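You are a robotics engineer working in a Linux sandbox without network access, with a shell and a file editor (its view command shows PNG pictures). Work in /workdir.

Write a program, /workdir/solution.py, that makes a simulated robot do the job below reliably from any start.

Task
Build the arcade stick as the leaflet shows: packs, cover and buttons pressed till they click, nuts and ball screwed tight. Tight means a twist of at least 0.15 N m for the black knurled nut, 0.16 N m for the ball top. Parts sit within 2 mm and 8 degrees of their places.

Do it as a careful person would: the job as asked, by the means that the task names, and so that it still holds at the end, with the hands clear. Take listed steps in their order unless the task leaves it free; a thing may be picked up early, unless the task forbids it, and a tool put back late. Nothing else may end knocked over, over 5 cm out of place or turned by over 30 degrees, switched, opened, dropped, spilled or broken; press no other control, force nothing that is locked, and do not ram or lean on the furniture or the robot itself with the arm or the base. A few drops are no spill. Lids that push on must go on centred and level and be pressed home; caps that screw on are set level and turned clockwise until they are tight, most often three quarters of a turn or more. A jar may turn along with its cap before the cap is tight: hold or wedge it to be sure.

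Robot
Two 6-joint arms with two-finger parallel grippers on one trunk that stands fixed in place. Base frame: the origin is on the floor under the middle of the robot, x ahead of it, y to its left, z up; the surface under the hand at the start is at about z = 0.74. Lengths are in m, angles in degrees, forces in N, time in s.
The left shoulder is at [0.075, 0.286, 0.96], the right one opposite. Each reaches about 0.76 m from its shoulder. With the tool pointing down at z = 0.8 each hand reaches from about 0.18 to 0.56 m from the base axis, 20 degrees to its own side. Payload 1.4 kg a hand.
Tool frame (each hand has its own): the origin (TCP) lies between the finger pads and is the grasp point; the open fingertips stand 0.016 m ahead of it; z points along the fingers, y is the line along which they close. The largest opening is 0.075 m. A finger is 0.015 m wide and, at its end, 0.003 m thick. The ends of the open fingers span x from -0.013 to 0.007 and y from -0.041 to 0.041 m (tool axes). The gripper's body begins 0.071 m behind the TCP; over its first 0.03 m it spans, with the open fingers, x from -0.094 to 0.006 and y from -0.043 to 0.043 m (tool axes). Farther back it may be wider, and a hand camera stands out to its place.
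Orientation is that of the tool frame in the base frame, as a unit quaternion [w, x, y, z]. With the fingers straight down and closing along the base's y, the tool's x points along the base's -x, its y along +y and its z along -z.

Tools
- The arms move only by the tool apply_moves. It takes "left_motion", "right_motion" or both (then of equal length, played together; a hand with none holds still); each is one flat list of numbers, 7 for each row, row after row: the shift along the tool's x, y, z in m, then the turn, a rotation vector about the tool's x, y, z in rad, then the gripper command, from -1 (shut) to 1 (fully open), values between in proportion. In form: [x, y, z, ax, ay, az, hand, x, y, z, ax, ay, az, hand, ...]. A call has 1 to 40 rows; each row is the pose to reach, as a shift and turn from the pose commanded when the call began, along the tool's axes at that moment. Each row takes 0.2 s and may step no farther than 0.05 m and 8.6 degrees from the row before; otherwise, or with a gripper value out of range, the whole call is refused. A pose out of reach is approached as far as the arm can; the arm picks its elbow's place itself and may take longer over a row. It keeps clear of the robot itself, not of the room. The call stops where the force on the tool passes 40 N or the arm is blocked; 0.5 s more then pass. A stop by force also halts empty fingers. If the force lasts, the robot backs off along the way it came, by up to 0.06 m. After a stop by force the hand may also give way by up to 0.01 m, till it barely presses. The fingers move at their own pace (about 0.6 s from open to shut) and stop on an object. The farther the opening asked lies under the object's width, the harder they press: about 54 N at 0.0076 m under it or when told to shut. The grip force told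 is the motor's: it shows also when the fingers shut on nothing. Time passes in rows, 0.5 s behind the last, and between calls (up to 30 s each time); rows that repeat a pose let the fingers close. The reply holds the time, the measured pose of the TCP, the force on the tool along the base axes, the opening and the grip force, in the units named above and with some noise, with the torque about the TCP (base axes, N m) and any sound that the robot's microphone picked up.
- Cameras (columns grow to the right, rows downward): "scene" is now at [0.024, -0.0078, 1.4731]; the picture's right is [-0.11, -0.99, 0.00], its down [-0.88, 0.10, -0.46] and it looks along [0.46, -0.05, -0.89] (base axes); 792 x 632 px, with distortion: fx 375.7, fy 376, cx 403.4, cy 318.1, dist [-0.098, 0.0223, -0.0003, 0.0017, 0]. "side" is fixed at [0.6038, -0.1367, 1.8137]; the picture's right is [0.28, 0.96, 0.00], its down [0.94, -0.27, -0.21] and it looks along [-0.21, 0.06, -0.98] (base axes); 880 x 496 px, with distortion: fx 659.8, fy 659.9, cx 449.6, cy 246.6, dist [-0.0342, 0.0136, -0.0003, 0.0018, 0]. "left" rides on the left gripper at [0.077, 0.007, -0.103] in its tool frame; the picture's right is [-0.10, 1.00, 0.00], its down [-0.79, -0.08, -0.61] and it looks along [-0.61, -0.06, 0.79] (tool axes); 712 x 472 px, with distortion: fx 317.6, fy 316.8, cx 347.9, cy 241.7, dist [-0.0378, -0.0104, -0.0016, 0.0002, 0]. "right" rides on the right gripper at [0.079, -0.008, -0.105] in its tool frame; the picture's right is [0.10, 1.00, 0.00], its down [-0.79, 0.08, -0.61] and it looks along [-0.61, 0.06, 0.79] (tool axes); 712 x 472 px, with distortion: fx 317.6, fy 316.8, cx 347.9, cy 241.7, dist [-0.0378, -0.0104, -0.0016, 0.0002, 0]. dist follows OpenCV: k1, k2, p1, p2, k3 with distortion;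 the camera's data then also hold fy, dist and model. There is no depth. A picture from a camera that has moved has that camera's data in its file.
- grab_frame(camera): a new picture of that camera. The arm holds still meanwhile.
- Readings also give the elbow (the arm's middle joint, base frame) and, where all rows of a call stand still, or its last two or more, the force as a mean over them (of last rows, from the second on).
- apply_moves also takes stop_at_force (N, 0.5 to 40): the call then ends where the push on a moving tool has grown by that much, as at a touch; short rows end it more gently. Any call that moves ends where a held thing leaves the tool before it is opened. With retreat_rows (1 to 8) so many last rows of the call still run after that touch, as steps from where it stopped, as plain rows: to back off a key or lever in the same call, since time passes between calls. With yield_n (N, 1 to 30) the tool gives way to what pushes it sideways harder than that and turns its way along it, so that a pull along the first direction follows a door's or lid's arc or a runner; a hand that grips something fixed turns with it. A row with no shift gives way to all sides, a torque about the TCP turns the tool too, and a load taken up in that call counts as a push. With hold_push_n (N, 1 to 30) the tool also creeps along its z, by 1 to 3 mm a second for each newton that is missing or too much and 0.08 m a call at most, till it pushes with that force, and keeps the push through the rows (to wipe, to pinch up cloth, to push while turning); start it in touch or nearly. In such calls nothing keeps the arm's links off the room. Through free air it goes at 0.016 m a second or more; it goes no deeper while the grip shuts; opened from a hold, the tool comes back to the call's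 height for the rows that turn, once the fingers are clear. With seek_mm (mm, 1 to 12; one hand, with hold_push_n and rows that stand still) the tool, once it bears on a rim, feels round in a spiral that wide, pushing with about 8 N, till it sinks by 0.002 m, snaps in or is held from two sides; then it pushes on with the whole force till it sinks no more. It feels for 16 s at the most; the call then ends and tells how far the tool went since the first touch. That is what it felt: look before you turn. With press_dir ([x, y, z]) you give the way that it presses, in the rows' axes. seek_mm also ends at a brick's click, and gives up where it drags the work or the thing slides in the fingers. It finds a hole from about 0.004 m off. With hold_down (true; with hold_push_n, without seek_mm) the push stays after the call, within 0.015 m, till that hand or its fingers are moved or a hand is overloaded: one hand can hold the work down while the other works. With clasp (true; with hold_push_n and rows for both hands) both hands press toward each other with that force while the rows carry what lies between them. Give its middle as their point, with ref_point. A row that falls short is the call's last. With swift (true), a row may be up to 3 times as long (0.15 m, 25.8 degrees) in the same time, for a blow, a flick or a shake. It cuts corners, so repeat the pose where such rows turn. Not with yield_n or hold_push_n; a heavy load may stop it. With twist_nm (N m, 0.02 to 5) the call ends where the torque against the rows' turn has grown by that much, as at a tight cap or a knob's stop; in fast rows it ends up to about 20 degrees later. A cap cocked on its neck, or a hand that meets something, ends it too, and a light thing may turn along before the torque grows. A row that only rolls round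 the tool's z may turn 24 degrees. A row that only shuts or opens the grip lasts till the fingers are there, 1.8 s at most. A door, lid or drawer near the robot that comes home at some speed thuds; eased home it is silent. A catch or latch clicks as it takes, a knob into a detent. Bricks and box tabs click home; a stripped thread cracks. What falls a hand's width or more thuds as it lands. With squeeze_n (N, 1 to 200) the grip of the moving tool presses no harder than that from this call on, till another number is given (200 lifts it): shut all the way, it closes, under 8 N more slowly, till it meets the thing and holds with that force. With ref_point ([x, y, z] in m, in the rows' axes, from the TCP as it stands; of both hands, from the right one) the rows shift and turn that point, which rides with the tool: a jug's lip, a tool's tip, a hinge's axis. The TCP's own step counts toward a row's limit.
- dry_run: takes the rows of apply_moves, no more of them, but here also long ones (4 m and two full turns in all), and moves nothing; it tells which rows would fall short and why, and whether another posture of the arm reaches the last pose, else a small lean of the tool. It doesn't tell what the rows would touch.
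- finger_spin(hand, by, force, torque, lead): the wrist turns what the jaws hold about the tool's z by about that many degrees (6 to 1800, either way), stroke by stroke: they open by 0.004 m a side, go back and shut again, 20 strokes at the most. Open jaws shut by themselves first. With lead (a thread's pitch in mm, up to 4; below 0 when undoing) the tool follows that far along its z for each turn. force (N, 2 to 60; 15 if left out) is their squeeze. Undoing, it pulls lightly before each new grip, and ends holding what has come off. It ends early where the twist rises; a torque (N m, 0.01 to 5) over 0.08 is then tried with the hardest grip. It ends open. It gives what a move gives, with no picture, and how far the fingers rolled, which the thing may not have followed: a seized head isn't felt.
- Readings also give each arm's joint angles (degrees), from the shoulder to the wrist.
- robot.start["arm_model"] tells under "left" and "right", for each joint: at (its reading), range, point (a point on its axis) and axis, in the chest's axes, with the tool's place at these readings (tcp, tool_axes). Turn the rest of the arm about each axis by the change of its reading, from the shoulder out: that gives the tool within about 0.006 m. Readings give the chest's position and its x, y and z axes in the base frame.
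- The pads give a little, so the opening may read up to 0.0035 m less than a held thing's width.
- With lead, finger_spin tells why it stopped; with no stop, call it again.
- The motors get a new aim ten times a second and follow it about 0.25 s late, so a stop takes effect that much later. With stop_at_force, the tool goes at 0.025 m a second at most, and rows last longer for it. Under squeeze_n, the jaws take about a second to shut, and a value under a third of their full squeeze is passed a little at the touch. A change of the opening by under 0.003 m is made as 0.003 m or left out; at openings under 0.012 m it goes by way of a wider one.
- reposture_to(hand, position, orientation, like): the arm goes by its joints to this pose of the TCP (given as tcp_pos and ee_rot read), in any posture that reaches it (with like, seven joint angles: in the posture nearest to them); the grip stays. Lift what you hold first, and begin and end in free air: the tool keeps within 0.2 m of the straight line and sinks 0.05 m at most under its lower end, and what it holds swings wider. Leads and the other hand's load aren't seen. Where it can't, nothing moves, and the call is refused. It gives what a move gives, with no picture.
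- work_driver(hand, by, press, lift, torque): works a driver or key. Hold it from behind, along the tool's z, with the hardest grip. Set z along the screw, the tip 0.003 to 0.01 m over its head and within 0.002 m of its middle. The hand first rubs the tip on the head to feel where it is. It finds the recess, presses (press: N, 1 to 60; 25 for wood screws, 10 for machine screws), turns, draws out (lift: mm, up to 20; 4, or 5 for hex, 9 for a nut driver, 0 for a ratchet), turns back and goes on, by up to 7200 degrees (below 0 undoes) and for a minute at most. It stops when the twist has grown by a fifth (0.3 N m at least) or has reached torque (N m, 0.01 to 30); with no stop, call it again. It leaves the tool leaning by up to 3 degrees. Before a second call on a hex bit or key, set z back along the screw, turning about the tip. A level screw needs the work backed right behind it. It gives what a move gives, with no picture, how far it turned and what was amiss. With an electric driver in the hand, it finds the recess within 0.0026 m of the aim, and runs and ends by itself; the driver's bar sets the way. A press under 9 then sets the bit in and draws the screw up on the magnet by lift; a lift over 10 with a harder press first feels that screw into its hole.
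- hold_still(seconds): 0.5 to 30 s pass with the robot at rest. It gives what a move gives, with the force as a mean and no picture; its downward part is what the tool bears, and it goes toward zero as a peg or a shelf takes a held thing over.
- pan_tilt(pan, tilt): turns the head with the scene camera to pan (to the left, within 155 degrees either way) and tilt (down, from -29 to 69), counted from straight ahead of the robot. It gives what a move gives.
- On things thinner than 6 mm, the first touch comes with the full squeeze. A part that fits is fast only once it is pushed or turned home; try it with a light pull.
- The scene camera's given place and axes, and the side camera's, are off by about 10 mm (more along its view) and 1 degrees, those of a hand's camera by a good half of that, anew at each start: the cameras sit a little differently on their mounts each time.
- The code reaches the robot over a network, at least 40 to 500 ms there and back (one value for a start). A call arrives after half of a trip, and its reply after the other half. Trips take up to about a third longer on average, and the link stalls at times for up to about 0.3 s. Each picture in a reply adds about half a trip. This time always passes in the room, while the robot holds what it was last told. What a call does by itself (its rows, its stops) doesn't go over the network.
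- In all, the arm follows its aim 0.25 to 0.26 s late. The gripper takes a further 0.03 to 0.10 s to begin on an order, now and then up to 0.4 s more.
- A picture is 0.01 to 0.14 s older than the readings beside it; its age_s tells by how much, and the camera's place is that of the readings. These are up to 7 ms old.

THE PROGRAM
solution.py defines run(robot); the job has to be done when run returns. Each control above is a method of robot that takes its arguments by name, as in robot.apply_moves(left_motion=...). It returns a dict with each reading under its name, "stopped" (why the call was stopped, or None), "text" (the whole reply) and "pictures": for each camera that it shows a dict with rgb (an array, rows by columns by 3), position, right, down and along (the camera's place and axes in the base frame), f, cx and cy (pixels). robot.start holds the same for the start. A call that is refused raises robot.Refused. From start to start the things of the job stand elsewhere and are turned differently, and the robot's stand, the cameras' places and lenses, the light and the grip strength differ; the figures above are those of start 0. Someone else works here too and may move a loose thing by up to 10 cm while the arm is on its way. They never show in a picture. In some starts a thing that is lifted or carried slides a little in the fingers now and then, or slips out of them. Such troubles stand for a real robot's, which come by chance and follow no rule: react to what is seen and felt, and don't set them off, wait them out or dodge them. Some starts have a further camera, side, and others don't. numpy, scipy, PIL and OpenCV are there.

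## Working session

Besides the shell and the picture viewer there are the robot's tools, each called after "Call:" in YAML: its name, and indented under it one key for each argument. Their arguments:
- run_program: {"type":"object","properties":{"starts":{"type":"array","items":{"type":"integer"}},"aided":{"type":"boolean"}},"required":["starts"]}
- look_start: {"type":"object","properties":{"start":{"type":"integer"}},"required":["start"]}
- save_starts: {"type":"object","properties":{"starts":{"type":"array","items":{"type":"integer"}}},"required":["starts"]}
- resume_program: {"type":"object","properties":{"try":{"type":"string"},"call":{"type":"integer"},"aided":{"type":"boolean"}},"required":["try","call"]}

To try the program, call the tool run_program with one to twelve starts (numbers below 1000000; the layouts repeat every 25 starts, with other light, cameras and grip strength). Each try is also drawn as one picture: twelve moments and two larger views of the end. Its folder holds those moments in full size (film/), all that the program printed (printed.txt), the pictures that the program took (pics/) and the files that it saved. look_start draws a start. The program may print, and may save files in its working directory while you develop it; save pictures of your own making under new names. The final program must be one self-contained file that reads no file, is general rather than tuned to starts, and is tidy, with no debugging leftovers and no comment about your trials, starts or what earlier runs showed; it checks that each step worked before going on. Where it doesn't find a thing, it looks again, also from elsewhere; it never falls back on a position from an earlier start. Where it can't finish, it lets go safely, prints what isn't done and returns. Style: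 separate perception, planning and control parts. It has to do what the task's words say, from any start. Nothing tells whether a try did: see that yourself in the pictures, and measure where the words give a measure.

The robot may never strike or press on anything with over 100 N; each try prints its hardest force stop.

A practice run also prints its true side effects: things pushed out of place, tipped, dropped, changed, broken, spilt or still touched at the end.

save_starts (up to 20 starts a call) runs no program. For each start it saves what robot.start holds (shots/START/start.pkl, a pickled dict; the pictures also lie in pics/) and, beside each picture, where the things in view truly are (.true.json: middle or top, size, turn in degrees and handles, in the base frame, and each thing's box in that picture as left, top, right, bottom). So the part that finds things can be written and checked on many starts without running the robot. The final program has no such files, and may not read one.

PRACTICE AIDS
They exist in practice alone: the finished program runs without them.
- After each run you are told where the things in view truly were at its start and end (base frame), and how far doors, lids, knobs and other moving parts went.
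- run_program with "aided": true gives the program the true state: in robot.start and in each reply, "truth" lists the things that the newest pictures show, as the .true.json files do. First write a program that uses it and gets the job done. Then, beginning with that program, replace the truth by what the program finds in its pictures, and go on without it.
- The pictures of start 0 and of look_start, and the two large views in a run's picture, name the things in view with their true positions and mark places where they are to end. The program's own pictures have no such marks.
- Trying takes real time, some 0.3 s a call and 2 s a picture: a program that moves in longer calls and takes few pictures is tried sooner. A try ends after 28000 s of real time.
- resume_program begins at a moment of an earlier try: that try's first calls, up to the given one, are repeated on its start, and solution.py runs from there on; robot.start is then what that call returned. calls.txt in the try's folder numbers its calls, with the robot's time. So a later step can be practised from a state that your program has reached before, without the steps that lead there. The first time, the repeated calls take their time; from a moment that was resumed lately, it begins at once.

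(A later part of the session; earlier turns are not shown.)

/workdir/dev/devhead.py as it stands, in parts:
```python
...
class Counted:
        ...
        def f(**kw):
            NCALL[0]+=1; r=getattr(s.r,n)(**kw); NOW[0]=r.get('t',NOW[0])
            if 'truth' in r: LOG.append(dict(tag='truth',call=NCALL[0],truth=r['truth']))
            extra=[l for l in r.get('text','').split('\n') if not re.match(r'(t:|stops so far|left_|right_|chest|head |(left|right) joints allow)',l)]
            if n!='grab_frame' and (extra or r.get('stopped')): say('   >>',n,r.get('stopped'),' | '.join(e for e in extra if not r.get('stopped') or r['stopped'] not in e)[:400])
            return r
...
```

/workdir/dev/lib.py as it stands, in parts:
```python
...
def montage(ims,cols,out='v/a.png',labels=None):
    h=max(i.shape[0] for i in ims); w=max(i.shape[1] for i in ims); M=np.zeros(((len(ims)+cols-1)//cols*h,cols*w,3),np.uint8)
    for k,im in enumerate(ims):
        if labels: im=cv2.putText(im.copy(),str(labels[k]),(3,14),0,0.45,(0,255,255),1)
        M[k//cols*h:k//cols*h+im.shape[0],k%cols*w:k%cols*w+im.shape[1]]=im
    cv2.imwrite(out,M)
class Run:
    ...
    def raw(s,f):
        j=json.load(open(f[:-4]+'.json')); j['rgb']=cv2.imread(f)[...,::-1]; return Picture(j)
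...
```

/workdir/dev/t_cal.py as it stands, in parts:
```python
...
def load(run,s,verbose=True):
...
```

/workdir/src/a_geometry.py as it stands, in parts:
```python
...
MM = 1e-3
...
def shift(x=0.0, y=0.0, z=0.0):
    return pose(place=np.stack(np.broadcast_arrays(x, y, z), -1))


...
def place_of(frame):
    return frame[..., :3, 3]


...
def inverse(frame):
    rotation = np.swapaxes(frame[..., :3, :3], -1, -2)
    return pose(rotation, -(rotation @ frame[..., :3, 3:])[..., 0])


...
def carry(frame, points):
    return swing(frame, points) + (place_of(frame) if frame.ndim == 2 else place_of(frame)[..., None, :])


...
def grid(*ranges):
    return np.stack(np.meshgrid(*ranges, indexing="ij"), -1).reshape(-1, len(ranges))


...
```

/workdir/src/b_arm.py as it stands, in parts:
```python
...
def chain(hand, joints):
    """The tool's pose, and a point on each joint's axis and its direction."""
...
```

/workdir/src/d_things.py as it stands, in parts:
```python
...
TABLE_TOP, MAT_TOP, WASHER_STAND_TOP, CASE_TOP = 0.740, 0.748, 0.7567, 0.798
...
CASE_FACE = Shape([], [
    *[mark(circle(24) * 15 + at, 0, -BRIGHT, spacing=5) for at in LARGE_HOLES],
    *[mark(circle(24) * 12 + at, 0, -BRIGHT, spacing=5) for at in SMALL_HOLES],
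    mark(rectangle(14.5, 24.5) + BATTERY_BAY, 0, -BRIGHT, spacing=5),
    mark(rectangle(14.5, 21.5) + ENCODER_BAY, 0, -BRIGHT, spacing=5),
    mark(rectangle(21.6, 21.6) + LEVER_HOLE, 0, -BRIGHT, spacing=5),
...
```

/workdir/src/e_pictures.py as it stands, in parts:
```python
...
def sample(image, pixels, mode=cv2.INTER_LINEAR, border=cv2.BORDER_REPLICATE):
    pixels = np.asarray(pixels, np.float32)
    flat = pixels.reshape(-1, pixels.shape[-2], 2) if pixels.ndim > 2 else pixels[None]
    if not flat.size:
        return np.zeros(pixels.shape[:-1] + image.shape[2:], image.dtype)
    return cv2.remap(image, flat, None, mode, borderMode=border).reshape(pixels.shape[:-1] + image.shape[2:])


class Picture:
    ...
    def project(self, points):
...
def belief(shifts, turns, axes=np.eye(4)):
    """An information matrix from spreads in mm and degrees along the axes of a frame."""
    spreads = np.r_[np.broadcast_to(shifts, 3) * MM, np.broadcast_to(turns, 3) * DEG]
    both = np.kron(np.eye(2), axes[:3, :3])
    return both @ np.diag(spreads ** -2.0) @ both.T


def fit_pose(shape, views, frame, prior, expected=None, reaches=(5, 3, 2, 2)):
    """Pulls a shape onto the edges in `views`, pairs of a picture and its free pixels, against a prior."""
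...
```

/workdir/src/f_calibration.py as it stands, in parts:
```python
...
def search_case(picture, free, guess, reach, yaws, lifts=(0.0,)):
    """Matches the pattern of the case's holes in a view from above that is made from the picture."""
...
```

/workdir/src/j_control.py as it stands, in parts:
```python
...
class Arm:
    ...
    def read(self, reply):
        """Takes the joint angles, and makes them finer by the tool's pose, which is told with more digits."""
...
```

Call:
run_program:
  starts: [338,339,340,341,342,343,344,345,346,347,348,349]

```text
start 338: the program ran to its end; ended at 83 s after 59 calls; force stops 0; side effects: none; picture: runs/012_start338/film.png
truly, at the start (base frame, m): lever unit middle [0.445, 0.225, 0.782], turned -90.0 degrees; shaft sleeve middle [0.282, -0.017, 0.762], turned -81.0 degrees; dust washer middle [0.335, 0.265, 0.758], turned -90.0 degrees; battery pack middle [0.463, 0.369, 0.757], turned -147.0 degrees; encoder module middle [0.219, 0.367, 0.755], turned -64.0 degrees; bay cover middle [0.257, 0.264, 0.755], turned -88.0 degrees; black knurled nut middle [0.253, -0.203, 0.755], turned -7.0 degrees; black knurled nut middle [0.25, -0.01, 0.755], turned -1.0 degrees; ball top middle [0.498, 0.309, 0.765], turned -166.0 degrees; small white button middle [0.479, -0.35, 0.762], turned 42.0 degrees; small orange button middle [0.558, -0.334, 0.753], turned 90.0 degrees; small white button middle [0.435, -0.184, 0.762], turned -166.0 degrees; large red button middle [0.255, -0.061, 0.762], turned -148.0 degrees; large yellow button middle [0.309, -0.38, 0.759], turned 24.0 degrees; large green button middle [0.246, -0.352, 0.762], turned 76.0 degrees; large blue button middle [0.299, -0.297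, 0.762], turned -173.0 degrees
truly, at the end (base frame, m): lever unit middle [0.445, 0.225, 0.782], turned -90.0 degrees; shaft sleeve middle [0.282, -0.017, 0.762], turned -81.0 degrees; dust washer middle [0.335, 0.265, 0.758], turned -90.0 degrees; battery pack middle [0.463, 0.369, 0.757], turned -147.0 degrees; encoder module middle [0.219, 0.367, 0.755], turned -64.0 degrees; bay cover middle [0.257, 0.264, 0.755], turned -88.0 degrees; black knurled nut middle [0.253, -0.203, 0.755], turned -7.0 degrees; black knurled nut middle [0.25, -0.01, 0.755], turned -1.0 degrees; ball top middle [0.498, 0.309, 0.765], turned -166.0 degrees; small white button middle [0.479, -0.35, 0.762], turned 42.0 degrees; small orange button middle [0.558, -0.334, 0.753], turned 90.0 degrees; small white button middle [0.435, -0.184, 0.762], turned -166.0 degrees; large red button middle [0.255, -0.061, 0.762], turned -148.0 degrees; large yellow button middle [0.309, -0.38, 0.759], turned 24.0 degrees; large green button middle [0.246, -0.352, 0.762], turned 76.0 degrees; large blue button middle [0.299, -0.297, 0.762], turned -173.0 degrees

start 339: the program ran to its end; ended at 75 s after 55 calls; force stops 0; side effects: none; picture: runs/012_start339/film.png
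truly, at the start (base frame, m): lever unit middle [0.595, 0.125, 0.782], turned -90.0 degrees; shaft sleeve middle [0.465, 0.092, 0.762], turned 81.0 degrees; dust washer middle [0.485, 0.165, 0.758], turned -90.0 degrees; battery pack middle [0.639, 0.267, 0.757], turned 21.0 degrees; encoder module middle [0.577, 0.247, 0.757], turned -106.0 degrees; bay cover middle [0.42, 0.19, 0.755], turned -90.0 degrees; black knurled nut middle [0.425, -0.106, 0.755], turned -59.0 degrees; black knurled nut middle [0.496, -0.285, 0.755], turned -15.0 degrees; ball top middle [0.4, 0.084, 0.765], turned -56.0 degrees; small white button middle [0.438, -0.456, 0.762], turned -170.0 degrees; small orange button middle [0.601, -0.417, 0.762], turned -107.0 degrees; small white button middle [0.546, -0.406, 0.762], turned 67.0 degrees; large red button middle [0.397, -0.363, 0.762], turned -31.0 degrees; large yellow button middle [0.544, -0.475, 0.758], turned 115.0 degrees; large green button middle [0.575, -0.351, 0.762], turned 62.0 degrees; large blue button middle [0.689, -0.418, 0.758], turned 130.0 degrees
truly, at the end (base frame, m): lever unit middle [0.595, 0.125, 0.782], turned -90.0 degrees; shaft sleeve middle [0.465, 0.092, 0.762], turned 81.0 degrees; dust washer middle [0.485, 0.165, 0.758], turned -90.0 degrees; battery pack middle [0.639, 0.267, 0.757], turned 21.0 degrees; encoder module middle [0.577, 0.247, 0.757], turned -106.0 degrees; bay cover middle [0.42, 0.19, 0.755], turned -90.0 degrees; black knurled nut middle [0.425, -0.106, 0.755], turned -59.0 degrees; black knurled nut middle [0.496, -0.285, 0.755], turned -15.0 degrees; ball top middle [0.4, 0.084, 0.765], turned -56.0 degrees; small white button middle [0.438, -0.456, 0.762], turned -170.0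 degrees; small orange button middle [0.601, -0.417, 0.762], turned -107.0 degrees; small white button middle [0.546, -0.406, 0.762], turned 67.0 degrees; large red button middle [0.397, -0.363, 0.762], turned -31.0 degrees; large yellow button middle [0.544, -0.475, 0.758], turned 115.0 degrees; large green button middle [0.483, -0.384, 0.762], turned 65.0 degrees; large blue button middle [0.689, -0.418, 0.758], turned 130.0 degrees

start 340: the program ran to its end; ended at 91 s after 57 calls; force stops 0; side effects: none; picture: runs/012_start340/film.png
truly, at the start (base frame, m): lever unit middle [0.495, 0.225, 0.782], turned -90.0 degrees; shaft sleeve middle [0.457, 0.277, 0.762], turned -125.0 degrees; dust washer middle [0.385, 0.265, 0.758], turned -90.0 degrees; battery pack middle [0.51, 0.32, 0.757], turned 90.0 degrees; encoder module middle [0.558, 0.386, 0.756], turned -116.0 degrees; bay cover middle [0.289, 0.351, 0.755], turned -78.0 degrees; black knurled nut middle [0.266, 0.046, 0.748], turned -156.0 degrees; black knurled nut middle [0.298, -0.008, 0.755], turned 84.0 degrees; ball top middle [0.451, 0.444, 0.757], turned 45.0 degrees; small white button middle [0.283, -0.305, 0.762], turned -85.0 degrees; small orange button middle [0.435, -0.342, 0.762], turned 151.0 degrees; small white button middle [0.571, -0.319, 0.762], turned -108.0 degrees; large red button middle [0.394, -0.225, 0.762], turned -41.0 degrees; large yellow button middle [0.316, -0.075, 0.762], turned -5.0 degrees; large green button middle [0.305, -0.248, 0.762], turned -98.0 degrees; large blue button middle [0.262, -0.087, 0.758], turned -98.0 degrees
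truly, at the end (base frame, m): lever unit middle [0.495, 0.225, 0.782], turned -90.0 degrees; shaft sleeve middle [0.457, 0.277, 0.762], turned -125.0 degrees; dust washer middle [0.385, 0.265, 0.758], turned -90.0 degrees; battery pack middle [0.51, 0.32, 0.757], turned 90.0 degrees; encoder module middle [0.558, 0.386, 0.756], turned -116.0 degrees; bay cover middle [0.289, 0.351, 0.755], turned -78.0 degrees; black knurled nut middle [0.266, 0.046, 0.748], turned -156.0 degrees; black knurled nut middle [0.298, -0.008, 0.755], turned 84.0 degrees; ball top middle [0.451, 0.444, 0.757], turned 44.0 degrees; small white button middle [0.283, -0.305, 0.762], turned -85.0 degrees; small orange button middle [0.435, -0.342, 0.762], turned 151.0 degrees; small white button middle [0.571, -0.319, 0.762], turned -108.0 degrees; large red button middle [0.394, -0.225, 0.762], turned -41.0 degrees; large yellow button middle [0.316, -0.075, 0.762], turned -5.0 degrees; large green button middle [0.305, -0.248, 0.762], turned -98.0 degrees; large blue button middle [0.262, -0.087, 0.758], turned -98.0 degrees

start 341: the program ran to its end; ended at 76 s after 61 calls; force stops 0; side effects: none; picture: runs/012_start341/film.png
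truly, at the start (base frame, m): lever unit middle [0.495, 0.175, 0.782], turned -90.0 degrees; shaft sleeve middle [0.496, 0.246, 0.762], turned -172.0 degrees; dust washer middle [0.385, 0.215, 0.758], turned -90.0 degrees; battery pack middle [0.477, 0.34, 0.754], turned -20.0 degrees; encoder module middle [0.447, 0.27, 0.757], turned -90.0 degrees; bay cover middle [0.352, 0.331, 0.755], turned 113.0 degrees; black knurled nut middle [0.321, 0.219, 0.755], turned -180.0 degrees; black knurled nut middle [0.316, 0.151, 0.755], turned 64.0 degrees; ball top middle [0.298, 0.064, 0.765], turned -2.0 degrees; small white button middle [0.453, -0.318, 0.762], turned -21.0 degrees; small orange button middle [0.281, -0.108, 0.762], turned 53.0 degrees; small white button middle [0.301, -0.306, 0.762], turned 11.0 degrees; large red button middle [0.312, -0.165, 0.762], turned -122.0 degrees; large yellow button middle [0.297, -0.224, 0.762], turned 109.0 degrees; large green button middle [0.511, -0.424, 0.758], turned 12.0 degrees; large blue button middle [0.333, -0.424, 0.758], turned 171.0 degrees
truly, at the end (base frame, m): lever unit middle [0.495, 0.175, 0.782], turned -90.0 degrees; shaft sleeve middle [0.496, 0.246, 0.762], turned -172.0 degrees; dust washer middle [0.385, 0.215, 0.758], turned -90.0 degrees; battery pack middle [0.477, 0.34, 0.754], turned -20.0 degrees; encoder module middle [0.447, 0.27, 0.757], turned -90.0 degrees; bay cover middle [0.352, 0.331, 0.755], turned 113.0 degrees; black knurled nut middle [0.321, 0.219, 0.755], turned -180.0 degrees; black knurled nut middle [0.316, 0.151, 0.755], turned 64.0 degrees; ball top middle [0.298, 0.064, 0.765], turned -2.0 degrees; small white button middle [0.453, -0.318, 0.762], turned -21.0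 degrees; small orange button middle [0.281, -0.108, 0.762], turned 53.0 degrees; small white button middle [0.301, -0.306, 0.762], turned 11.0 degrees; large red button middle [0.312, -0.165, 0.762], turned -122.0 degrees; large yellow button middle [0.297, -0.224, 0.762], turned 109.0 degrees; large green button middle [0.511, -0.424, 0.758], turned 12.0 degrees; large blue button middle [0.333, -0.424, 0.758], turned 171.0 degrees

start 342: the program ran to its end; ended at 58 s after 51 calls; force stops 0; side effects: none; picture: runs/012_start342/film.png
truly, at the start (base frame, m): lever unit middle [0.495, 0.125, 0.782], turned -90.0 degrees; shaft sleeve middle [0.453, 0.205, 0.762], turned -10.0 degrees; dust washer middle [0.385, 0.165, 0.758], turned -90.0 degrees; battery pack middle [0.539, 0.238, 0.757], turned -91.0 degrees; encoder module middle [0.454, 0.257, 0.757], turned -100.0 degrees; bay cover middle [0.32, 0.19, 0.755], turned -90.0 degrees; black knurled nut middle [0.3, -0.219, 0.755], turned -88.0 degrees; black knurled nut middle [0.314, -0.177, 0.755], turned -9.0 degrees; ball top middle [0.383, 0.235, 0.765], turned -90.0 degrees; small white button middle [0.417, -0.282, 0.762], turned 54.0 degrees; small orange button middle [0.569, -0.343, 0.762], turned -116.0 degrees; small white button middle [0.518, -0.436, 0.762], turned -5.0 degrees; large red button middle [0.455, -0.353, 0.762], turned -90.0 degrees; large yellow button middle [0.288, -0.344, 0.762], turned -80.0 degrees; large green button middle [0.52, -0.29, 0.762], turned -90.0 degrees; large blue button middle [0.609, -0.453, 0.756], turned 93.0 degrees
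truly, at the end (base frame, m): lever unit middle [0.495, 0.125, 0.782], turned -90.0 degrees; shaft sleeve middle [0.453, 0.205, 0.762], turned -10.0 degrees; dust washer middle [0.385, 0.165, 0.758], turned -90.0 degrees; battery pack middle [0.539, 0.238, 0.757], turned -91.0 degrees; encoder module middle [0.454, 0.257, 0.757], turned -100.0 degrees; bay cover middle [0.32, 0.19, 0.755], turned -90.0 degrees; black knurled nut middle [0.3, -0.219, 0.755], turned -88.0 degrees; black knurled nut middle [0.314, -0.177, 0.755], turned -9.0 degrees; ball top middle [0.383, 0.235, 0.765], turned -90.0 degrees; small white button middle [0.417, -0.282, 0.762], turned 54.0 degrees; small orange button middle [0.569, -0.343, 0.762], turned -116.0 degrees; small white button middle [0.518, -0.436, 0.762], turned -5.0 degrees; large red button middle [0.455, -0.353, 0.762], turned -90.0 degrees; large yellow button middle [0.288, -0.344, 0.762], turned -80.0 degrees; large green button middle [0.52, -0.29, 0.762], turned -90.0 degrees; large blue button middle [0.609, -0.453, 0.756], turned 93.0 degrees

start 343: the program ran to its end; ended at 67 s after 51 calls; force stops 0; side effects: none; picture: runs/012_start343/film.png
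truly, at the start (base frame, m): lever unit middle [0.445, 0.325, 0.782], turned -90.0 degrees; shaft sleeve middle [0.27, 0.502, 0.746], turned 7.0 degrees; dust washer middle [0.335, 0.365, 0.758], turned -90.0 degrees; battery pack middle [0.454, 0.402, 0.757], turned 41.0 degrees; encoder module middle [0.442, 0.489, 0.755], turned 23.0 degrees; bay cover middle [0.272, 0.355, 0.755], turned -82.0 degrees; black knurled nut middle [0.261, -0.097, 0.755], turned 144.0 degrees; black knurled nut middle [0.266, 0.265, 0.755], turned 154.0 degrees; ball top middle [0.333, 0.435, 0.765], turned -90.0 degrees; small white button middle [0.232, -0.043, 0.762], turned -95.0 degrees; small orange button middle [0.367, -0.163, 0.762], turned 16.0 degrees; small white button middle [0.35, -0.083, 0.762], turned 177.0 degrees; large red button middle [0.245, 0.09, 0.762], turned -30.0 degrees; large yellow button middle [0.338, -0.25, 0.762], turned 120.0 degrees; large green button middle [0.445, -0.208, 0.762], turned 59.0 degrees; large blue button middle [0.308, -0.159, 0.762], turned -10.0 degrees
truly, at the end (base frame, m): lever unit middle [0.445, 0.325, 0.782], turned -90.0 degrees; shaft sleeve middle [0.27, 0.502, 0.746], turned 7.0 degrees; dust washer middle [0.335, 0.365, 0.758], turned -90.0 degrees; battery pack middle [0.454, 0.402, 0.757], turned 41.0 degrees; encoder module middle [0.442, 0.489, 0.755], turned 23.0 degrees; bay cover middle [0.272, 0.355, 0.755], turned -82.0 degrees; black knurled nut middle [0.261, -0.097, 0.755], turned 144.0 degrees; black knurled nut middle [0.266, 0.265, 0.755], turned 154.0 degrees; ball top middle [0.333, 0.435, 0.765], turned -90.0 degrees; small white button middle [0.232, -0.043, 0.762], turned -95.0 degrees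; small orange button middle [0.367, -0.163, 0.762], turned 16.0 degrees; small white button middle [0.35, -0.083, 0.762], turned 177.0 degrees; large red button middle [0.245, 0.09, 0.762], turned -30.0 degrees; large yellow button middle [0.338, -0.25, 0.762], turned 120.0 degrees; large green button middle [0.445, -0.208, 0.762], turned 59.0 degrees; large blue button middle [0.308, -0.159, 0.762], turned -10.0 degrees

start 344: the program ran to its end; ended at 72 s after 55 calls; force stops 0; side effects: none; picture: runs/012_start344/film.png
truly, at the start (base frame, m): lever unit middle [0.545, 0.175, 0.782], turned -90.0 degrees; shaft sleeve middle [0.361, -0.133, 0.762], turned -73.0 degrees; dust washer middle [0.435, 0.215, 0.758], turned -90.0 degrees; battery pack middle [0.587, 0.258, 0.757], turned 131.0 degrees; encoder module middle [0.489, 0.291, 0.757], turned -93.0 degrees; bay cover middle [0.37, 0.24, 0.755], turned -90.0 degrees; black knurled nut middle [0.316, 0.185, 0.749], turned -155.0 degrees; black knurled nut middle [0.313, 0.257, 0.749], turned 44.0 degrees; ball top middle [0.433, 0.285, 0.765], turned -90.0 degrees; small white button middle [0.369, -0.355, 0.762], turned -111.0 degrees; small orange button middle [0.555, -0.236, 0.762], turned 38.0 degrees; small white button middle [0.372, -0.183, 0.762], turned 141.0 degrees; large red button middle [0.372, -0.436, 0.756], turned -11.0 degrees; large yellow button middle [0.584, -0.297, 0.762], turned -29.0 degrees; large green button middle [0.359, -0.072, 0.762], turned 0.0 degrees; large blue button middle [0.529, -0.285, 0.762], turned 178.0 degrees
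truly, at the end (base frame, m): lever unit middle [0.545, 0.175, 0.782], turned -90.0 degrees; shaft sleeve middle [0.361, -0.133, 0.762], turned -73.0 degrees; dust washer middle [0.435, 0.215, 0.758], turned -90.0 degrees; battery pack middle [0.587, 0.258, 0.757], turned 131.0 degrees; encoder module middle [0.489, 0.291, 0.757], turned -93.0 degrees; bay cover middle [0.37, 0.24, 0.755], turned -90.0 degrees; black knurled nut middle [0.316, 0.185, 0.749], turned -155.0 degrees; black knurled nut middle [0.313, 0.257, 0.749], turned 44.0 degrees; ball top middle [0.433, 0.285, 0.765], turned -90.0 degrees; small white button middle [0.369, -0.355, 0.762], turned -111.0 degrees; small orange button middle [0.555, -0.236, 0.762], turned 38.0 degrees; small white button middle [0.372, -0.183, 0.762], turned 141.0 degrees; large red button middle [0.372, -0.436, 0.756], turned -11.0 degrees; large yellow button middle [0.584, -0.297, 0.762], turned -29.0 degrees; large green button middle [0.359, -0.072, 0.762], turned 0.0 degrees; large blue button middle [0.529, -0.285, 0.762], turned 178.0 degrees

start 345: the program ran to its end; ended at 68 s after 51 calls; force stops 0; side effects: none; picture: runs/012_start345/film.png
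truly, at the start (base frame, m): lever unit middle [0.545, 0.275, 0.782], turned -90.0 degrees; shaft sleeve middle [0.555, 0.326, 0.762], turned 8.0 degrees; dust washer middle [0.435, 0.315, 0.758], turned -90.0 degrees; battery pack middle [0.56, 0.37, 0.757], turned 90.0 degrees; encoder module middle [0.504, 0.42, 0.757], turned 6.0 degrees; bay cover middle [0.347, 0.341, 0.755], turned -75.0 degrees; black knurled nut middle [0.327, 0.139, 0.755], turned -104.0 degrees; black knurled nut middle [0.359, -0.086, 0.755], turned 175.0 degrees; ball top middle [0.328, 0.213, 0.765], turned 141.0 degrees; small white button middle [0.666, -0.285, 0.753], turned 149.0 degrees; small orange button middle [0.352, 0.063, 0.762], turned 111.0 degrees; small white button middle [0.353, -0.219, 0.762], turned 86.0 degrees; large red button middle [0.373, -0.282, 0.762], turned -113.0 degrees; large yellow button middle [0.449, -0.224, 0.762], turned 91.0 degrees; large green button middle [0.587, -0.134, 0.762], turned 61.0 degrees; large blue button middle [0.367, -0.13, 0.762], turned -171.0 degrees
truly, at the end (base frame, m): lever unit middle [0.545, 0.275, 0.782], turned -90.0 degrees; shaft sleeve middle [0.555, 0.326, 0.762], turned 8.0 degrees; dust washer middle [0.435, 0.315, 0.758], turned -90.0 degrees; battery pack middle [0.56, 0.37, 0.757], turned 90.0 degrees; encoder module middle [0.504, 0.42, 0.757], turned 6.0 degrees; bay cover middle [0.347, 0.341, 0.755], turned -75.0 degrees; black knurled nut middle [0.327, 0.139, 0.755], turned -104.0 degrees; black knurled nut middle [0.359, -0.086, 0.755], turned 175.0 degrees; ball top middle [0.328, 0.213, 0.765], turned 141.0 degrees; small white button middle [0.666, -0.285, 0.753], turned 149.0 degrees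; small orange button middle [0.352, 0.063, 0.762], turned 111.0 degrees; small white button middle [0.353, -0.219, 0.762], turned 86.0 degrees; large red button middle [0.373, -0.282, 0.762], turned -113.0 degrees; large yellow button middle [0.449, -0.224, 0.762], turned 91.0 degrees; large green button middle [0.587, -0.134, 0.762], turned 61.0 degrees; large blue button middle [0.367, -0.13, 0.762], turned -171.0 degrees

start 346: the program ran to its end; ended at 73 s after 57 calls; force stops 0; side effects: none; picture: runs/012_start346/film.png
truly, at the start (base frame, m): lever unit middle [0.545, 0.175, 0.782], turned -90.0 degrees; shaft sleeve middle [0.641, 0.209, 0.746], turned 92.0 degrees; dust washer middle [0.435, 0.215, 0.758], turned -90.0 degrees; battery pack middle [0.594, 0.335, 0.756], turned 134.0 degrees; encoder module middle [0.503, 0.308, 0.757], turned 142.0 degrees; bay cover middle [0.354, 0.258, 0.755], turned -94.0 degrees; black knurled nut middle [0.337, -0.044, 0.755], turned -129.0 degrees; black knurled nut middle [0.447, 0.329, 0.755], turned -48.0 degrees; ball top middle [0.371, 0.128, 0.765], turned -171.0 degrees; small white button middle [0.354, -0.287, 0.762], turned 81.0 degrees; small orange button middle [0.435, -0.255, 0.762], turned -78.0 degrees; small white button middle [0.409, -0.397, 0.762], turned 7.0 degrees; large red button middle [0.659, -0.296, 0.756], turned 119.0 degrees; large yellow button middle [0.458, -0.4, 0.762], turned -9.0 degrees; large green button middle [0.447, -0.324, 0.762], turned 119.0 degrees; large blue button middle [0.339, -0.375, 0.762], turned 95.0 degrees
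truly, at the end (base frame, m): lever unit middle [0.545, 0.175, 0.782], turned -90.0 degrees; shaft sleeve middle [0.641, 0.209, 0.746], turned 92.0 degrees; dust washer middle [0.435, 0.215, 0.758], turned -90.0 degrees; battery pack middle [0.594, 0.335, 0.756], turned 134.0 degrees; encoder module middle [0.503, 0.308, 0.757], turned 142.0 degrees; bay cover middle [0.354, 0.258, 0.755], turned -94.0 degrees; black knurled nut middle [0.337, -0.044, 0.755], turned -129.0 degrees; black knurled nut middle [0.447, 0.329, 0.755], turned -48.0 degrees; ball top middle [0.371, 0.128, 0.765], turned -171.0 degrees; small white button middle [0.354, -0.287, 0.762], turned 81.0 degrees; small orange button middle [0.435, -0.255, 0.762], turned -78.0 degrees; small white button middle [0.409, -0.397, 0.762], turned 7.0 degrees; large red button middle [0.659, -0.296, 0.756], turned 119.0 degrees; large yellow button middle [0.458, -0.4, 0.762], turned -9.0 degrees; large green button middle [0.447, -0.324, 0.762], turned 119.0 degrees; large blue button middle [0.339, -0.375, 0.762], turned 95.0 degrees

start 347: the program ran to its end; ended at 73 s after 47 calls; force stops 0; side effects: none; picture: runs/012_start347/film.png
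truly, at the start (base frame, m): lever unit middle [0.574, 0.202, 0.782], turned -3.0 degrees; shaft sleeve middle [0.318, 0.186, 0.755], turned 115.0 degrees; dust washer middle [0.435, 0.215, 0.758], turned -90.0 degrees; battery pack middle [0.587, 0.312, 0.757], turned -53.0 degrees; encoder module middle [0.493, 0.314, 0.757], turned 0.0 degrees; bay cover middle [0.37, 0.24, 0.755], turned -90.0 degrees; black knurled nut middle [0.338, -0.233, 0.755], turned 177.0 degrees; black knurled nut middle [0.373, -0.036, 0.755], turned 168.0 degrees; ball top middle [0.433, 0.285, 0.765], turned -90.0 degrees; small white button middle [0.497, -0.408, 0.762], turned 85.0 degrees; small orange button middle [0.43, -0.299, 0.762], turned 84.0 degrees; small white button middle [0.371, -0.112, 0.762], turned 78.0 degrees; large red button middle [0.355, -0.296, 0.762], turned -28.0 degrees; large yellow button middle [0.59, -0.245, 0.762], turned 162.0 degrees; large green button middle [0.499, -0.356, 0.762], turned 29.0 degrees; large blue button middle [0.447, -0.227, 0.762], turned -148.0 degrees
truly, at the end (base frame, m): lever unit middle [0.519, 0.259, 0.782], turned 3.0 degrees; shaft sleeve middle [0.318, 0.186, 0.755], turned 115.0 degrees; dust washer middle [0.435, 0.215, 0.758], turned -90.0 degrees; battery pack middle [0.587, 0.312, 0.757], turned -53.0 degrees; encoder module middle [0.493, 0.314, 0.757], turned 0.0 degrees; bay cover middle [0.37, 0.24, 0.755], turned -90.0 degrees; black knurled nut middle [0.338, -0.233, 0.755], turned 177.0 degrees; black knurled nut middle [0.373, -0.036, 0.755], turned 168.0 degrees; ball top middle [0.433, 0.285, 0.765], turned -90.0 degrees; small white button middle [0.497, -0.408, 0.762], turned 85.0 degrees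; small orange button middle [0.43, -0.299, 0.762], turned 84.0 degrees; small white button middle [0.371, -0.112, 0.762], turned 78.0 degrees; large red button middle [0.355, -0.296, 0.762], turned -28.0 degrees; large yellow button middle [0.59, -0.245, 0.762], turned 162.0 degrees; large green button middle [0.499, -0.356, 0.762], turned 29.0 degrees; large blue button middle [0.447, -0.227, 0.762], turned -148.0 degrees

start 348: the program ran to its end; ended at 42 s after 27 calls; force stops 0; side effects: none; picture: runs/012_start348/film.png
truly, at the start (base frame, m): lever unit middle [0.445, 0.325, 0.782], turned -90.0 degrees; shaft sleeve middle [0.454, 0.499, 0.746], turned 178.0 degrees; dust washer middle [0.335, 0.365, 0.758], turned -90.0 degrees; battery pack middle [0.485, 0.397, 0.757], turned -38.0 degrees; encoder module middle [0.397, 0.42, 0.757], turned -90.0 degrees; bay cover middle [0.27, 0.39, 0.755], turned -90.0 degrees; black knurled nut middle [0.26, 0.17, 0.755], turned -90.0 degrees; black knurled nut middle [0.217, 0.202, 0.75], turned -48.0 degrees; ball top middle [0.242, 0.276, 0.765], turned -136.0 degrees; small white button middle [0.325, -0.089, 0.762], turned 165.0 degrees; small orange button middle [0.521, -0.231, 0.762], turned 14.0 degrees; small white button middle [0.265, 0.125, 0.762], turned -174.0 degrees; large red button middle [0.357, -0.141, 0.762], turned 17.0 degrees; large yellow button middle [0.328, -0.196, 0.762], turned -110.0 degrees; large green button middle [0.265, 0.066, 0.762], turned -106.0 degrees; large blue button middle [0.26, -0.103, 0.762], turned -5.0 degrees
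truly, at the end (base frame, m): lever unit middle [0.445, 0.325, 0.782], turned -90.0 degrees; shaft sleeve middle [0.454, 0.499, 0.746], turned 178.0 degrees; dust washer middle [0.335, 0.365, 0.758], turned -90.0 degrees; battery pack middle [0.485, 0.397, 0.757], turned -38.0 degrees; encoder module middle [0.397, 0.42, 0.757], turned -90.0 degrees; bay cover middle [0.27, 0.39, 0.755], turned -90.0 degrees; black knurled nut middle [0.26, 0.17, 0.755], turned -90.0 degrees; black knurled nut middle [0.217, 0.202, 0.75], turned -48.0 degrees; ball top middle [0.242, 0.276, 0.765], turned -136.0 degrees; small white button middle [0.325, -0.089, 0.762], turned 165.0 degrees; small orange button middle [0.521, -0.231, 0.762], turned 14.0 degrees; small white button middle [0.265, 0.125, 0.762], turned -174.0 degrees; large red button middle [0.357, -0.141, 0.762], turned 17.0 degrees; large yellow button middle [0.328, -0.196, 0.762], turned -110.0 degrees; large green button middle [0.265, 0.066, 0.762], turned -106.0 degrees; large blue button middle [0.26, -0.103, 0.762], turned -5.0 degrees
Traceback (most recent call last):
  File "solution.py", line 1593, in run
    try: main(robot)
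         ~~~~^^^^^^^
  File "solution.py", line 1611, in main
    h.go(tool,FULL_OPENING); pic=h.look(); eyes.append(pic.eye); note('target',kind=p.kind.name,frame=p.frame,number=pic.number)
    ~~~~^^^^^^^^^^^^^^^^^^^
  File "solution.py", line 1370, in go
    self.go_by_joints(self.calibration.joints(tool), opening, settle)
    ~~~~~~~~~~~~~~~~~^^^^^^^^^^^^^^^^^^^^^^^^^^^^^^^^^^^^^^^^^^^^^^^^
  File "solution.py", line 1367, in go_by_joints
    self.follow([*np.repeat(corners, 2, 0), *(settling(goal) if settle else [])], opening, swift=self.part is None)
    ~~~~~~~~~~~^^^^^^^^^^^^^^^^^^^^^^^^^^^^^^^^^^^^^^^^^^^^^^^^^^^^^^^^^^^^^^^^^^^^^^^^^^^^^^^^^^^^^^^^^^^^^^^^^^^^
  File "solution.py", line 1356, in follow
    raise Mishap(f"the {self.name} arm was stopped: {self.arm.reply['stopped']}")
<run_path>.Mishap: the left arm was stopped: None

start 349: the program ran to its end; ended at 78 s after 59 calls; force stops 0; side effects: none; picture: runs/012_start349/film.png
truly, at the start (base frame, m): lever unit middle [0.495, 0.275, 0.782], turned -90.0 degrees; shaft sleeve middle [0.314, 0.125, 0.762], turned -154.0 degrees; dust washer middle [0.385, 0.315, 0.758], turned -90.0 degrees; battery pack middle [0.51, 0.37, 0.757], turned 90.0 degrees; encoder module middle [0.288, 0.225, 0.757], turned 88.0 degrees; bay cover middle [0.32, 0.34, 0.755], turned -90.0 degrees; black knurled nut middle [0.309, 0.068, 0.755], turned 37.0 degrees; black knurled nut middle [0.263, 0.171, 0.751], turned -89.0 degrees; ball top middle [0.406, 0.545, 0.757], turned -105.0 degrees; small white button middle [0.278, -0.09, 0.762], turned -120.0 degrees; small orange button middle [0.279, -0.155, 0.762], turned -19.0 degrees; small white button middle [0.559, -0.351,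 0.753], turned -7.0 degrees; large red button middle [0.455, -0.203, 0.762], turned -90.0 degrees; large yellow button middle [0.405, -0.252, 0.762], turned -83.0 degrees; large green button middle [0.321, 0.004, 0.762], turned 122.0 degrees; large blue button middle [0.426, -0.324, 0.758], turned 108.0 degrees
truly, at the end (base frame, m): lever unit middle [0.495, 0.275, 0.782], turned -90.0 degrees; shaft sleeve middle [0.314, 0.125, 0.762], turned -154.0 degrees; dust washer middle [0.385, 0.315, 0.758], turned -90.0 degrees; battery pack middle [0.51, 0.37, 0.757], turned 90.0 degrees; encoder module middle [0.288, 0.225, 0.757], turned 88.0 degrees; bay cover middle [0.32, 0.34, 0.755], turned -90.0 degrees; black knurled nut middle [0.309, 0.068, 0.755], turned 37.0 degrees; black knurled nut middle [0.263, 0.171, 0.751], turned -89.0 degrees; ball top middle [0.406, 0.545, 0.757], turned -105.0 degrees; small white button middle [0.278, -0.09, 0.762], turned -120.0 degrees; small orange button middle [0.279, -0.155, 0.762], turned -19.0 degrees; small white button middle [0.559, -0.351, 0.753], turned -7.0 degrees; large red button middle [0.455, -0.203, 0.762], turned -90.0 degrees; large yellow button middle [0.405, -0.252, 0.762], turned -83.0 degrees; large green button middle [0.321, 0.004, 0.762], turned 122.0 degrees; large blue button middle [0.426, -0.324, 0.758], turned 108.0 degrees
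```

```bash
cd /workdir; grep -h ">>" runs/01[12]_*/say.txt | cut -c1-400; python3 -c "
exec(open('dev/lib.py').read())
for d in ('011_start335','012_start348'):
    R=Run(d); l=[x for x in R.L if x['tag']=='play'][-1]; print(l['aims']); print(l['joints']); print(place_of(chain('left',l['aims'])[0])*1000); print(l['text'])
print([ (t['name'],t['centre'],t['tilt']) for t in pickle.load(open('dev/truth.pkl','rb'))[22] if 'sleeve' in t['name']])
"
```

```text
33 42s    >> apply_moves None left hand out of reach, approached as far as the arm can: row 8 (row 8: the arm would meet the robot's body; short by 0.011 m and 19.0 degrees)
27 42s    >> apply_moves None left hand out of reach, approached as far as the arm can: row 17 (row 17: the arm would meet the robot's body; short by 0.02 m and 0.0 degrees)
[[  47.85   34.61  103.81   46.17   82.19   25.96]
 [  48.2    32.75  106.71   45.22   79.16    7.41]
 [  48.56   30.88  109.61   44.26   76.14  -11.15]
 [  48.91   29.02  112.51   43.31   73.11  -29.7 ]
 [  49.26   27.15  115.4    42.35   70.09  -48.26]
 [  49.61   25.29  118.3    41.4    67.06  -66.81]
 [  49.97   23.42  121.2    40.44   64.04  -85.37]
 [  50.32   21.56  124.1    39.49   61.01 -103.92]
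 [  50.32   21.56  124.1    39.49   61.01 -103.92]]
[ 49.73  24.05 121.15  40.72  64.24 -85.35]
[[243.23  35.46 801.62]
 [235.77  48.12 802.94]
 [231.57  57.98 802.62]
 [229.41  63.99 801.  ]
 [227.91  65.56 798.71]
 [225.67  62.7  796.64]
 [221.44  55.94 795.75]
 [214.28  46.32 796.93]
 [214.28  46.32 796.93]]
t: 41.5
left_tcp_pos: [0.2212, 0.059, 0.793]
left_ee_rot: [0.021, 0.895, 0.383, -0.227]
left_wrist_force: [1.2, -0.8, -1.1]
left_ft_torque: [0.03, 0.0, -0.01]
left_gripper_width: 0.0749
left_grasp_force: 0.0
left_joint angles: [49.7, 24.1, 0.0, 121.1, 40.7, 64.3, -85.4]
left_elbow: [0.1422, 0.203, 1.201]
left hand out of reach, approached as far as the arm can: row 8 (row 8: the arm would meet the robot's body; short by 0.011 m and 19.0 degrees)
right_tcp_pos: [0.265, -0.4845, 0.9964]
right_ee_rot: [-0.001, 0.217, 0.976, -0.004]
right_wrist_force: [1.9, -1.3, 0.3]
right_ft_torque: [-0.05, 0.0, -0.04]
right_gripper_width: 0.0749
right_grasp_force: 0.1
right_joint angles: [-39.4, 10.0, 0.0, 89.9, 79.9, 90.5, -14.3]
right_elbow: [0.1109, -0.342, 1.22]
left joints allow a turn about the tool's z of: [0.0, -210.0]
chest position: [-0.0001, 0.0003, 0.96]
chest axes: [[1.0, 0.0, 0.0], [0.0, 1.0, 0.0], [0.0, 0.0, 1.0]]
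head pan, tilt: [0.0, 58.1]
[[-20.82  56.31  50.27  71.36  88.88  40.79]
 [-20.82  56.31  50.27  71.36  88.88  40.79]
 [-14.91  53.46  55.79  69.53  89.72  34.09]
 [ -9.    50.6   61.31  67.7   90.56  27.38]
 [ -3.09  47.75  66.83  65.87  91.4   20.68]
 [  2.82  44.89  72.35  64.04  92.24  13.97]
 [  8.73  42.04  77.87  62.21  93.08   7.26]
 [ 14.64  39.19  83.4   60.38  93.92   0.56]
 [ 20.55  36.33  88.92  58.55  94.76  -6.15]
 [ 26.46  33.48  94.44  56.72  95.6  -12.85]
 [ 32.37  30.63  99.96  54.89  96.44 -19.56]
 [ 38.28  27.77 105.48  53.06  97.27 -26.27]
 [ 44.19  24.92 111.    51.23  98.11 -32.97]
 [ 50.1   22.06 116.52  49.41  98.95 -39.68]
 [ 56.01  19.21 122.04  47.58  99.79 -46.38]
 [ 56.01  19.21 122.04  47.58  99.79 -46.38]
 [ 56.01  22.15 123.61  43.08  99.79 -46.38]
 [ 56.01  22.15 123.61  43.08  99.79 -46.38]]
[ 56.02  19.79 121.81  48.08  99.28 -45.66]
[[507.81 436.1  853.3 ]
 [507.81 436.1  853.3 ]
 [503.22 391.69 852.19]
 [493.79 349.89 851.05]
 [480.12 311.22 849.87]
 [462.83 276.06 848.63]
 [442.57 244.69 847.31]
 [419.99 217.28 845.9 ]
 [395.72 193.91 844.36]
 [370.34 174.55 842.67]
 [344.4  159.13 840.79]
 [318.42 147.5  838.69]
 [292.83 139.47 836.33]
 [268.03 134.81 833.69]
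 [244.39 133.28 830.72]
 [244.39 133.28 830.72]
 [244.39 133.28 810.72]
 [244.39 133.28 810.72]]
t: 41.8
left_tcp_pos: [0.2416, 0.1341, 0.8291]
left_ee_rot: [-0.076, 0.774, 0.622, 0.088]
left_wrist_force: [1.4, -1.6, -0.1]
left_ft_torque: [0.0, 0.03, 0.04]
left_gripper_width: 0.075
left_grasp_force: 0.1
left_joint angles: [56.0, 19.8, 0.0, 121.8, 48.1, 99.3, -45.7]
left_elbow: [0.1211, 0.209, 1.208]
left hand out of reach, approached as far as the arm can: row 17 (row 17: the arm would meet the robot's body; short by 0.02 m and 0.0 degrees)
right_tcp_pos: [0.2633, -0.4845, 0.9945]
right_ee_rot: [-0.008, 0.218, 0.976, 0.002]
right_wrist_force: [0.8, -0.6, 0.1]
right_ft_torque: [-0.01, 0.03, 0.0]
right_gripper_width: 0.075
right_grasp_force: 0.1
right_joint angles: [-39.7, 10.6, 0.0, 89.9, 80.4, 90.3, -14.5]
right_elbow: [0.1131, -0.3439, 1.22]
left joints allow a turn about the tool's z of: [70.0, -170.0]
chest position: [-0.0001, 0.0001, 0.9601]
chest axes: [[1.0, 0.0, 0.0], [0.0, 1.0, 0.0], [0.0, 0.0, 1.0]]
head pan, tilt: [-0.1, 57.9]
[('shaft sleeve', [0.318, 0.186, 0.755], 0)]
```

```bash
cd /workdir && cat > dev/t_scenes.py <<'EOF'
exec(open('dev/lib.py').read())
ds=sorted(glob.glob('runs/01[12]_start*'),key=lambda d:int(d.split('start')[1]))
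def top(R,cell=1.5):
    p=R.raw(R.scenes[-1]); case=[l for l in R.L if l['tag']=='case'][0]['case']
    g=search_case(p,p.free,shift(0.475,0,CASE_TOP),0.2,range(-6,7,3)); f=fit_pose(CASE_FACE,[(p,p.free)],g,belief(15,1),reaches=(3,2,2)); p.camera=case@inverse(f.frame)@p.camera
    xs,ys=np.arange(260,-230,-cell)*MM,np.arange(500,-500,-cell)*MM; pl=grid(xs,ys,[-.048]).reshape(len(xs),len(ys),3)
    return sample(p.rgb,p.project(carry(case,pl)),cv2.INTER_CUBIC)[...,::-1]
a=int(sys.argv[1]); montage([top(Run(d)) for d in ds[a:a+12]],3,labels=[int(d.split('start')[1])%25 for d in ds[a:a+12]])
EOF
python3 dev/t_scenes.py 0
```

```text
(no output)
```

View /workdir/v/a.png

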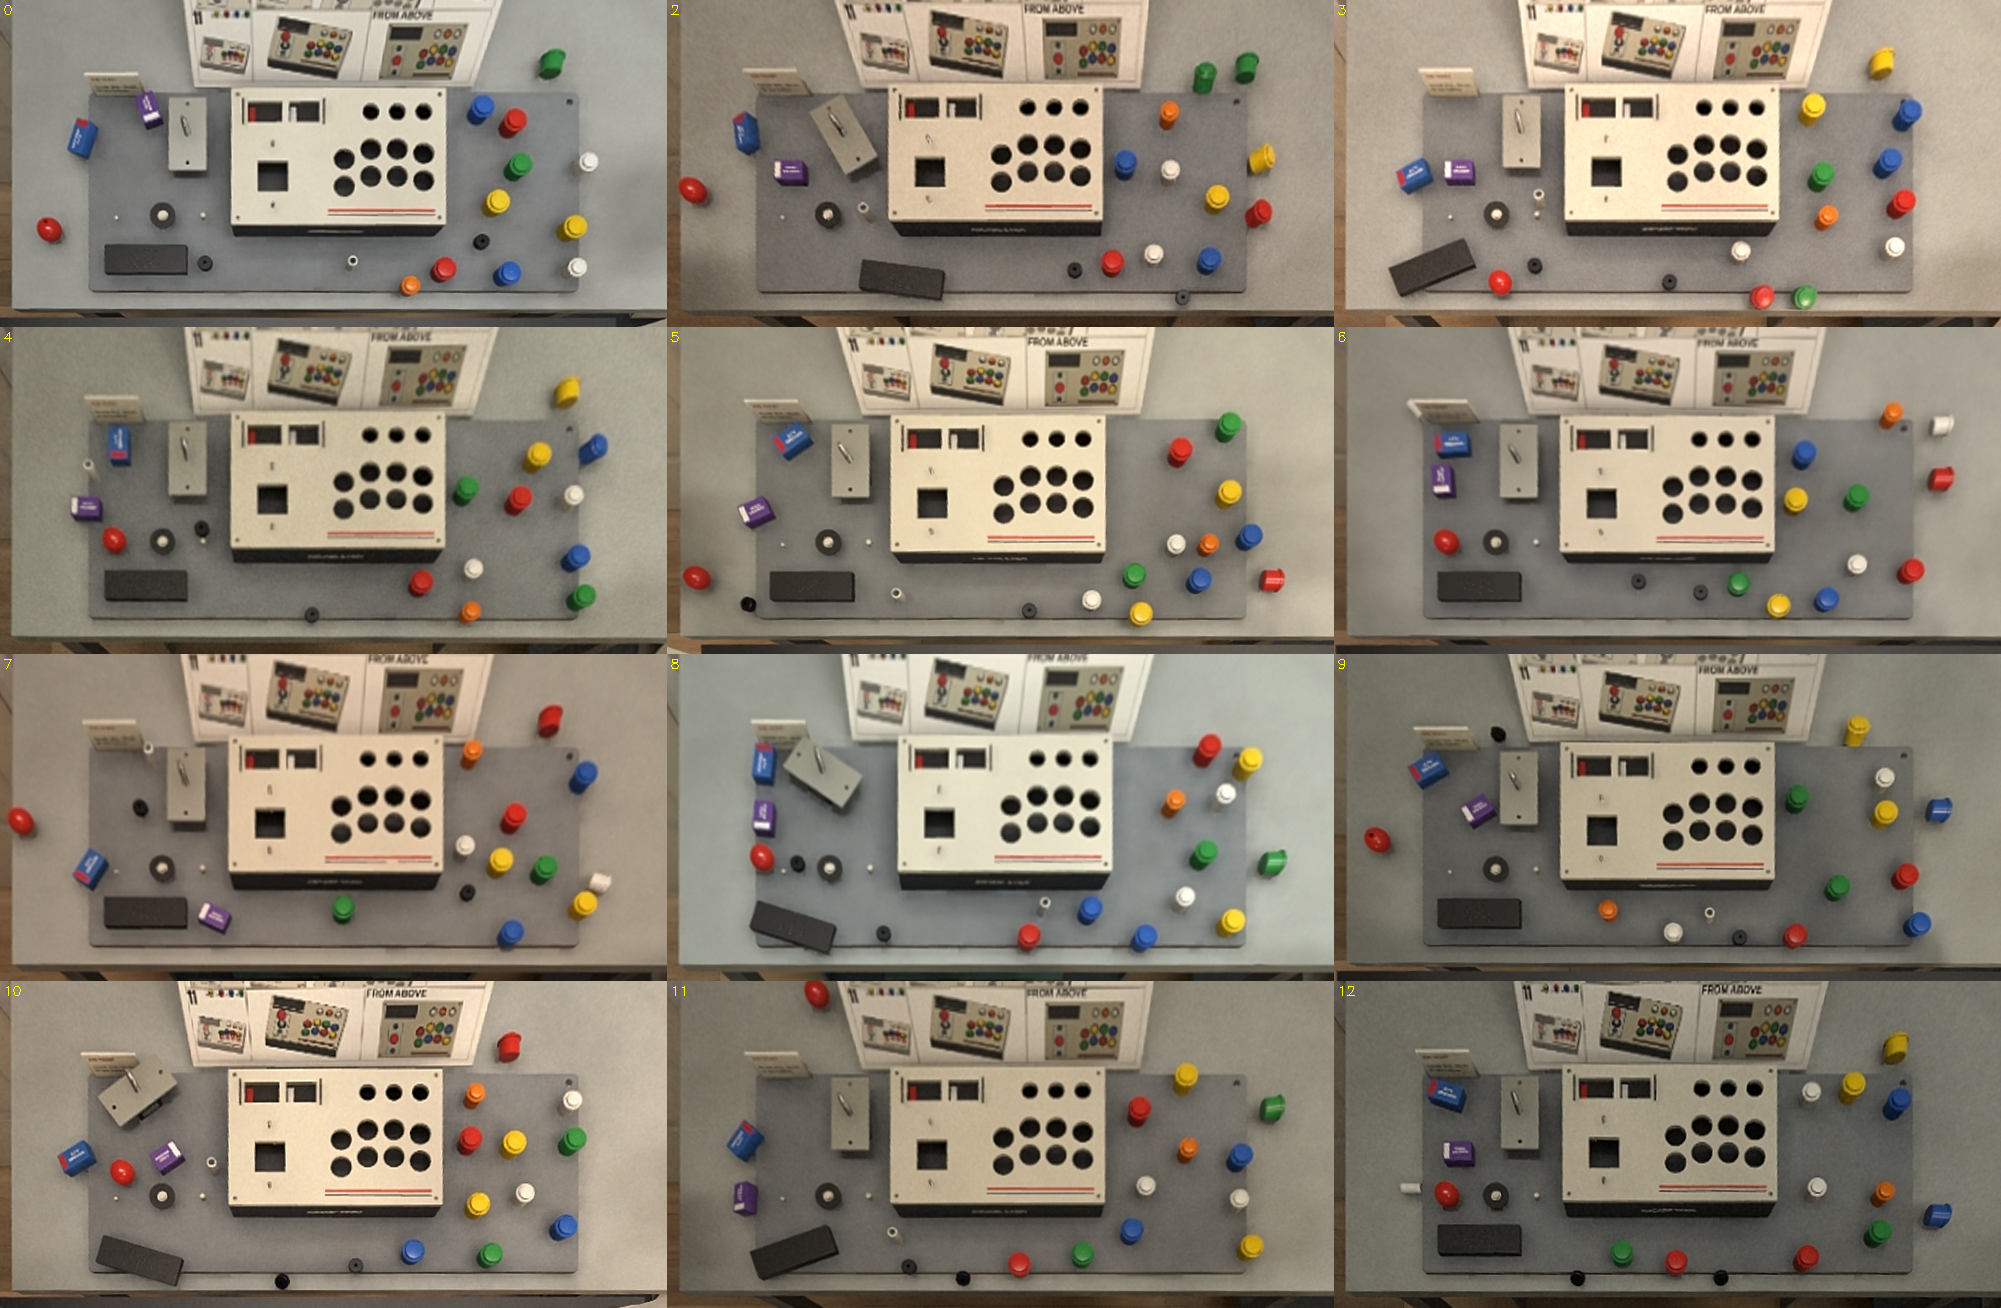

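```bash
cd /workdir && python3 dev/t_scenes.py 12
```

```text
(no output)
```

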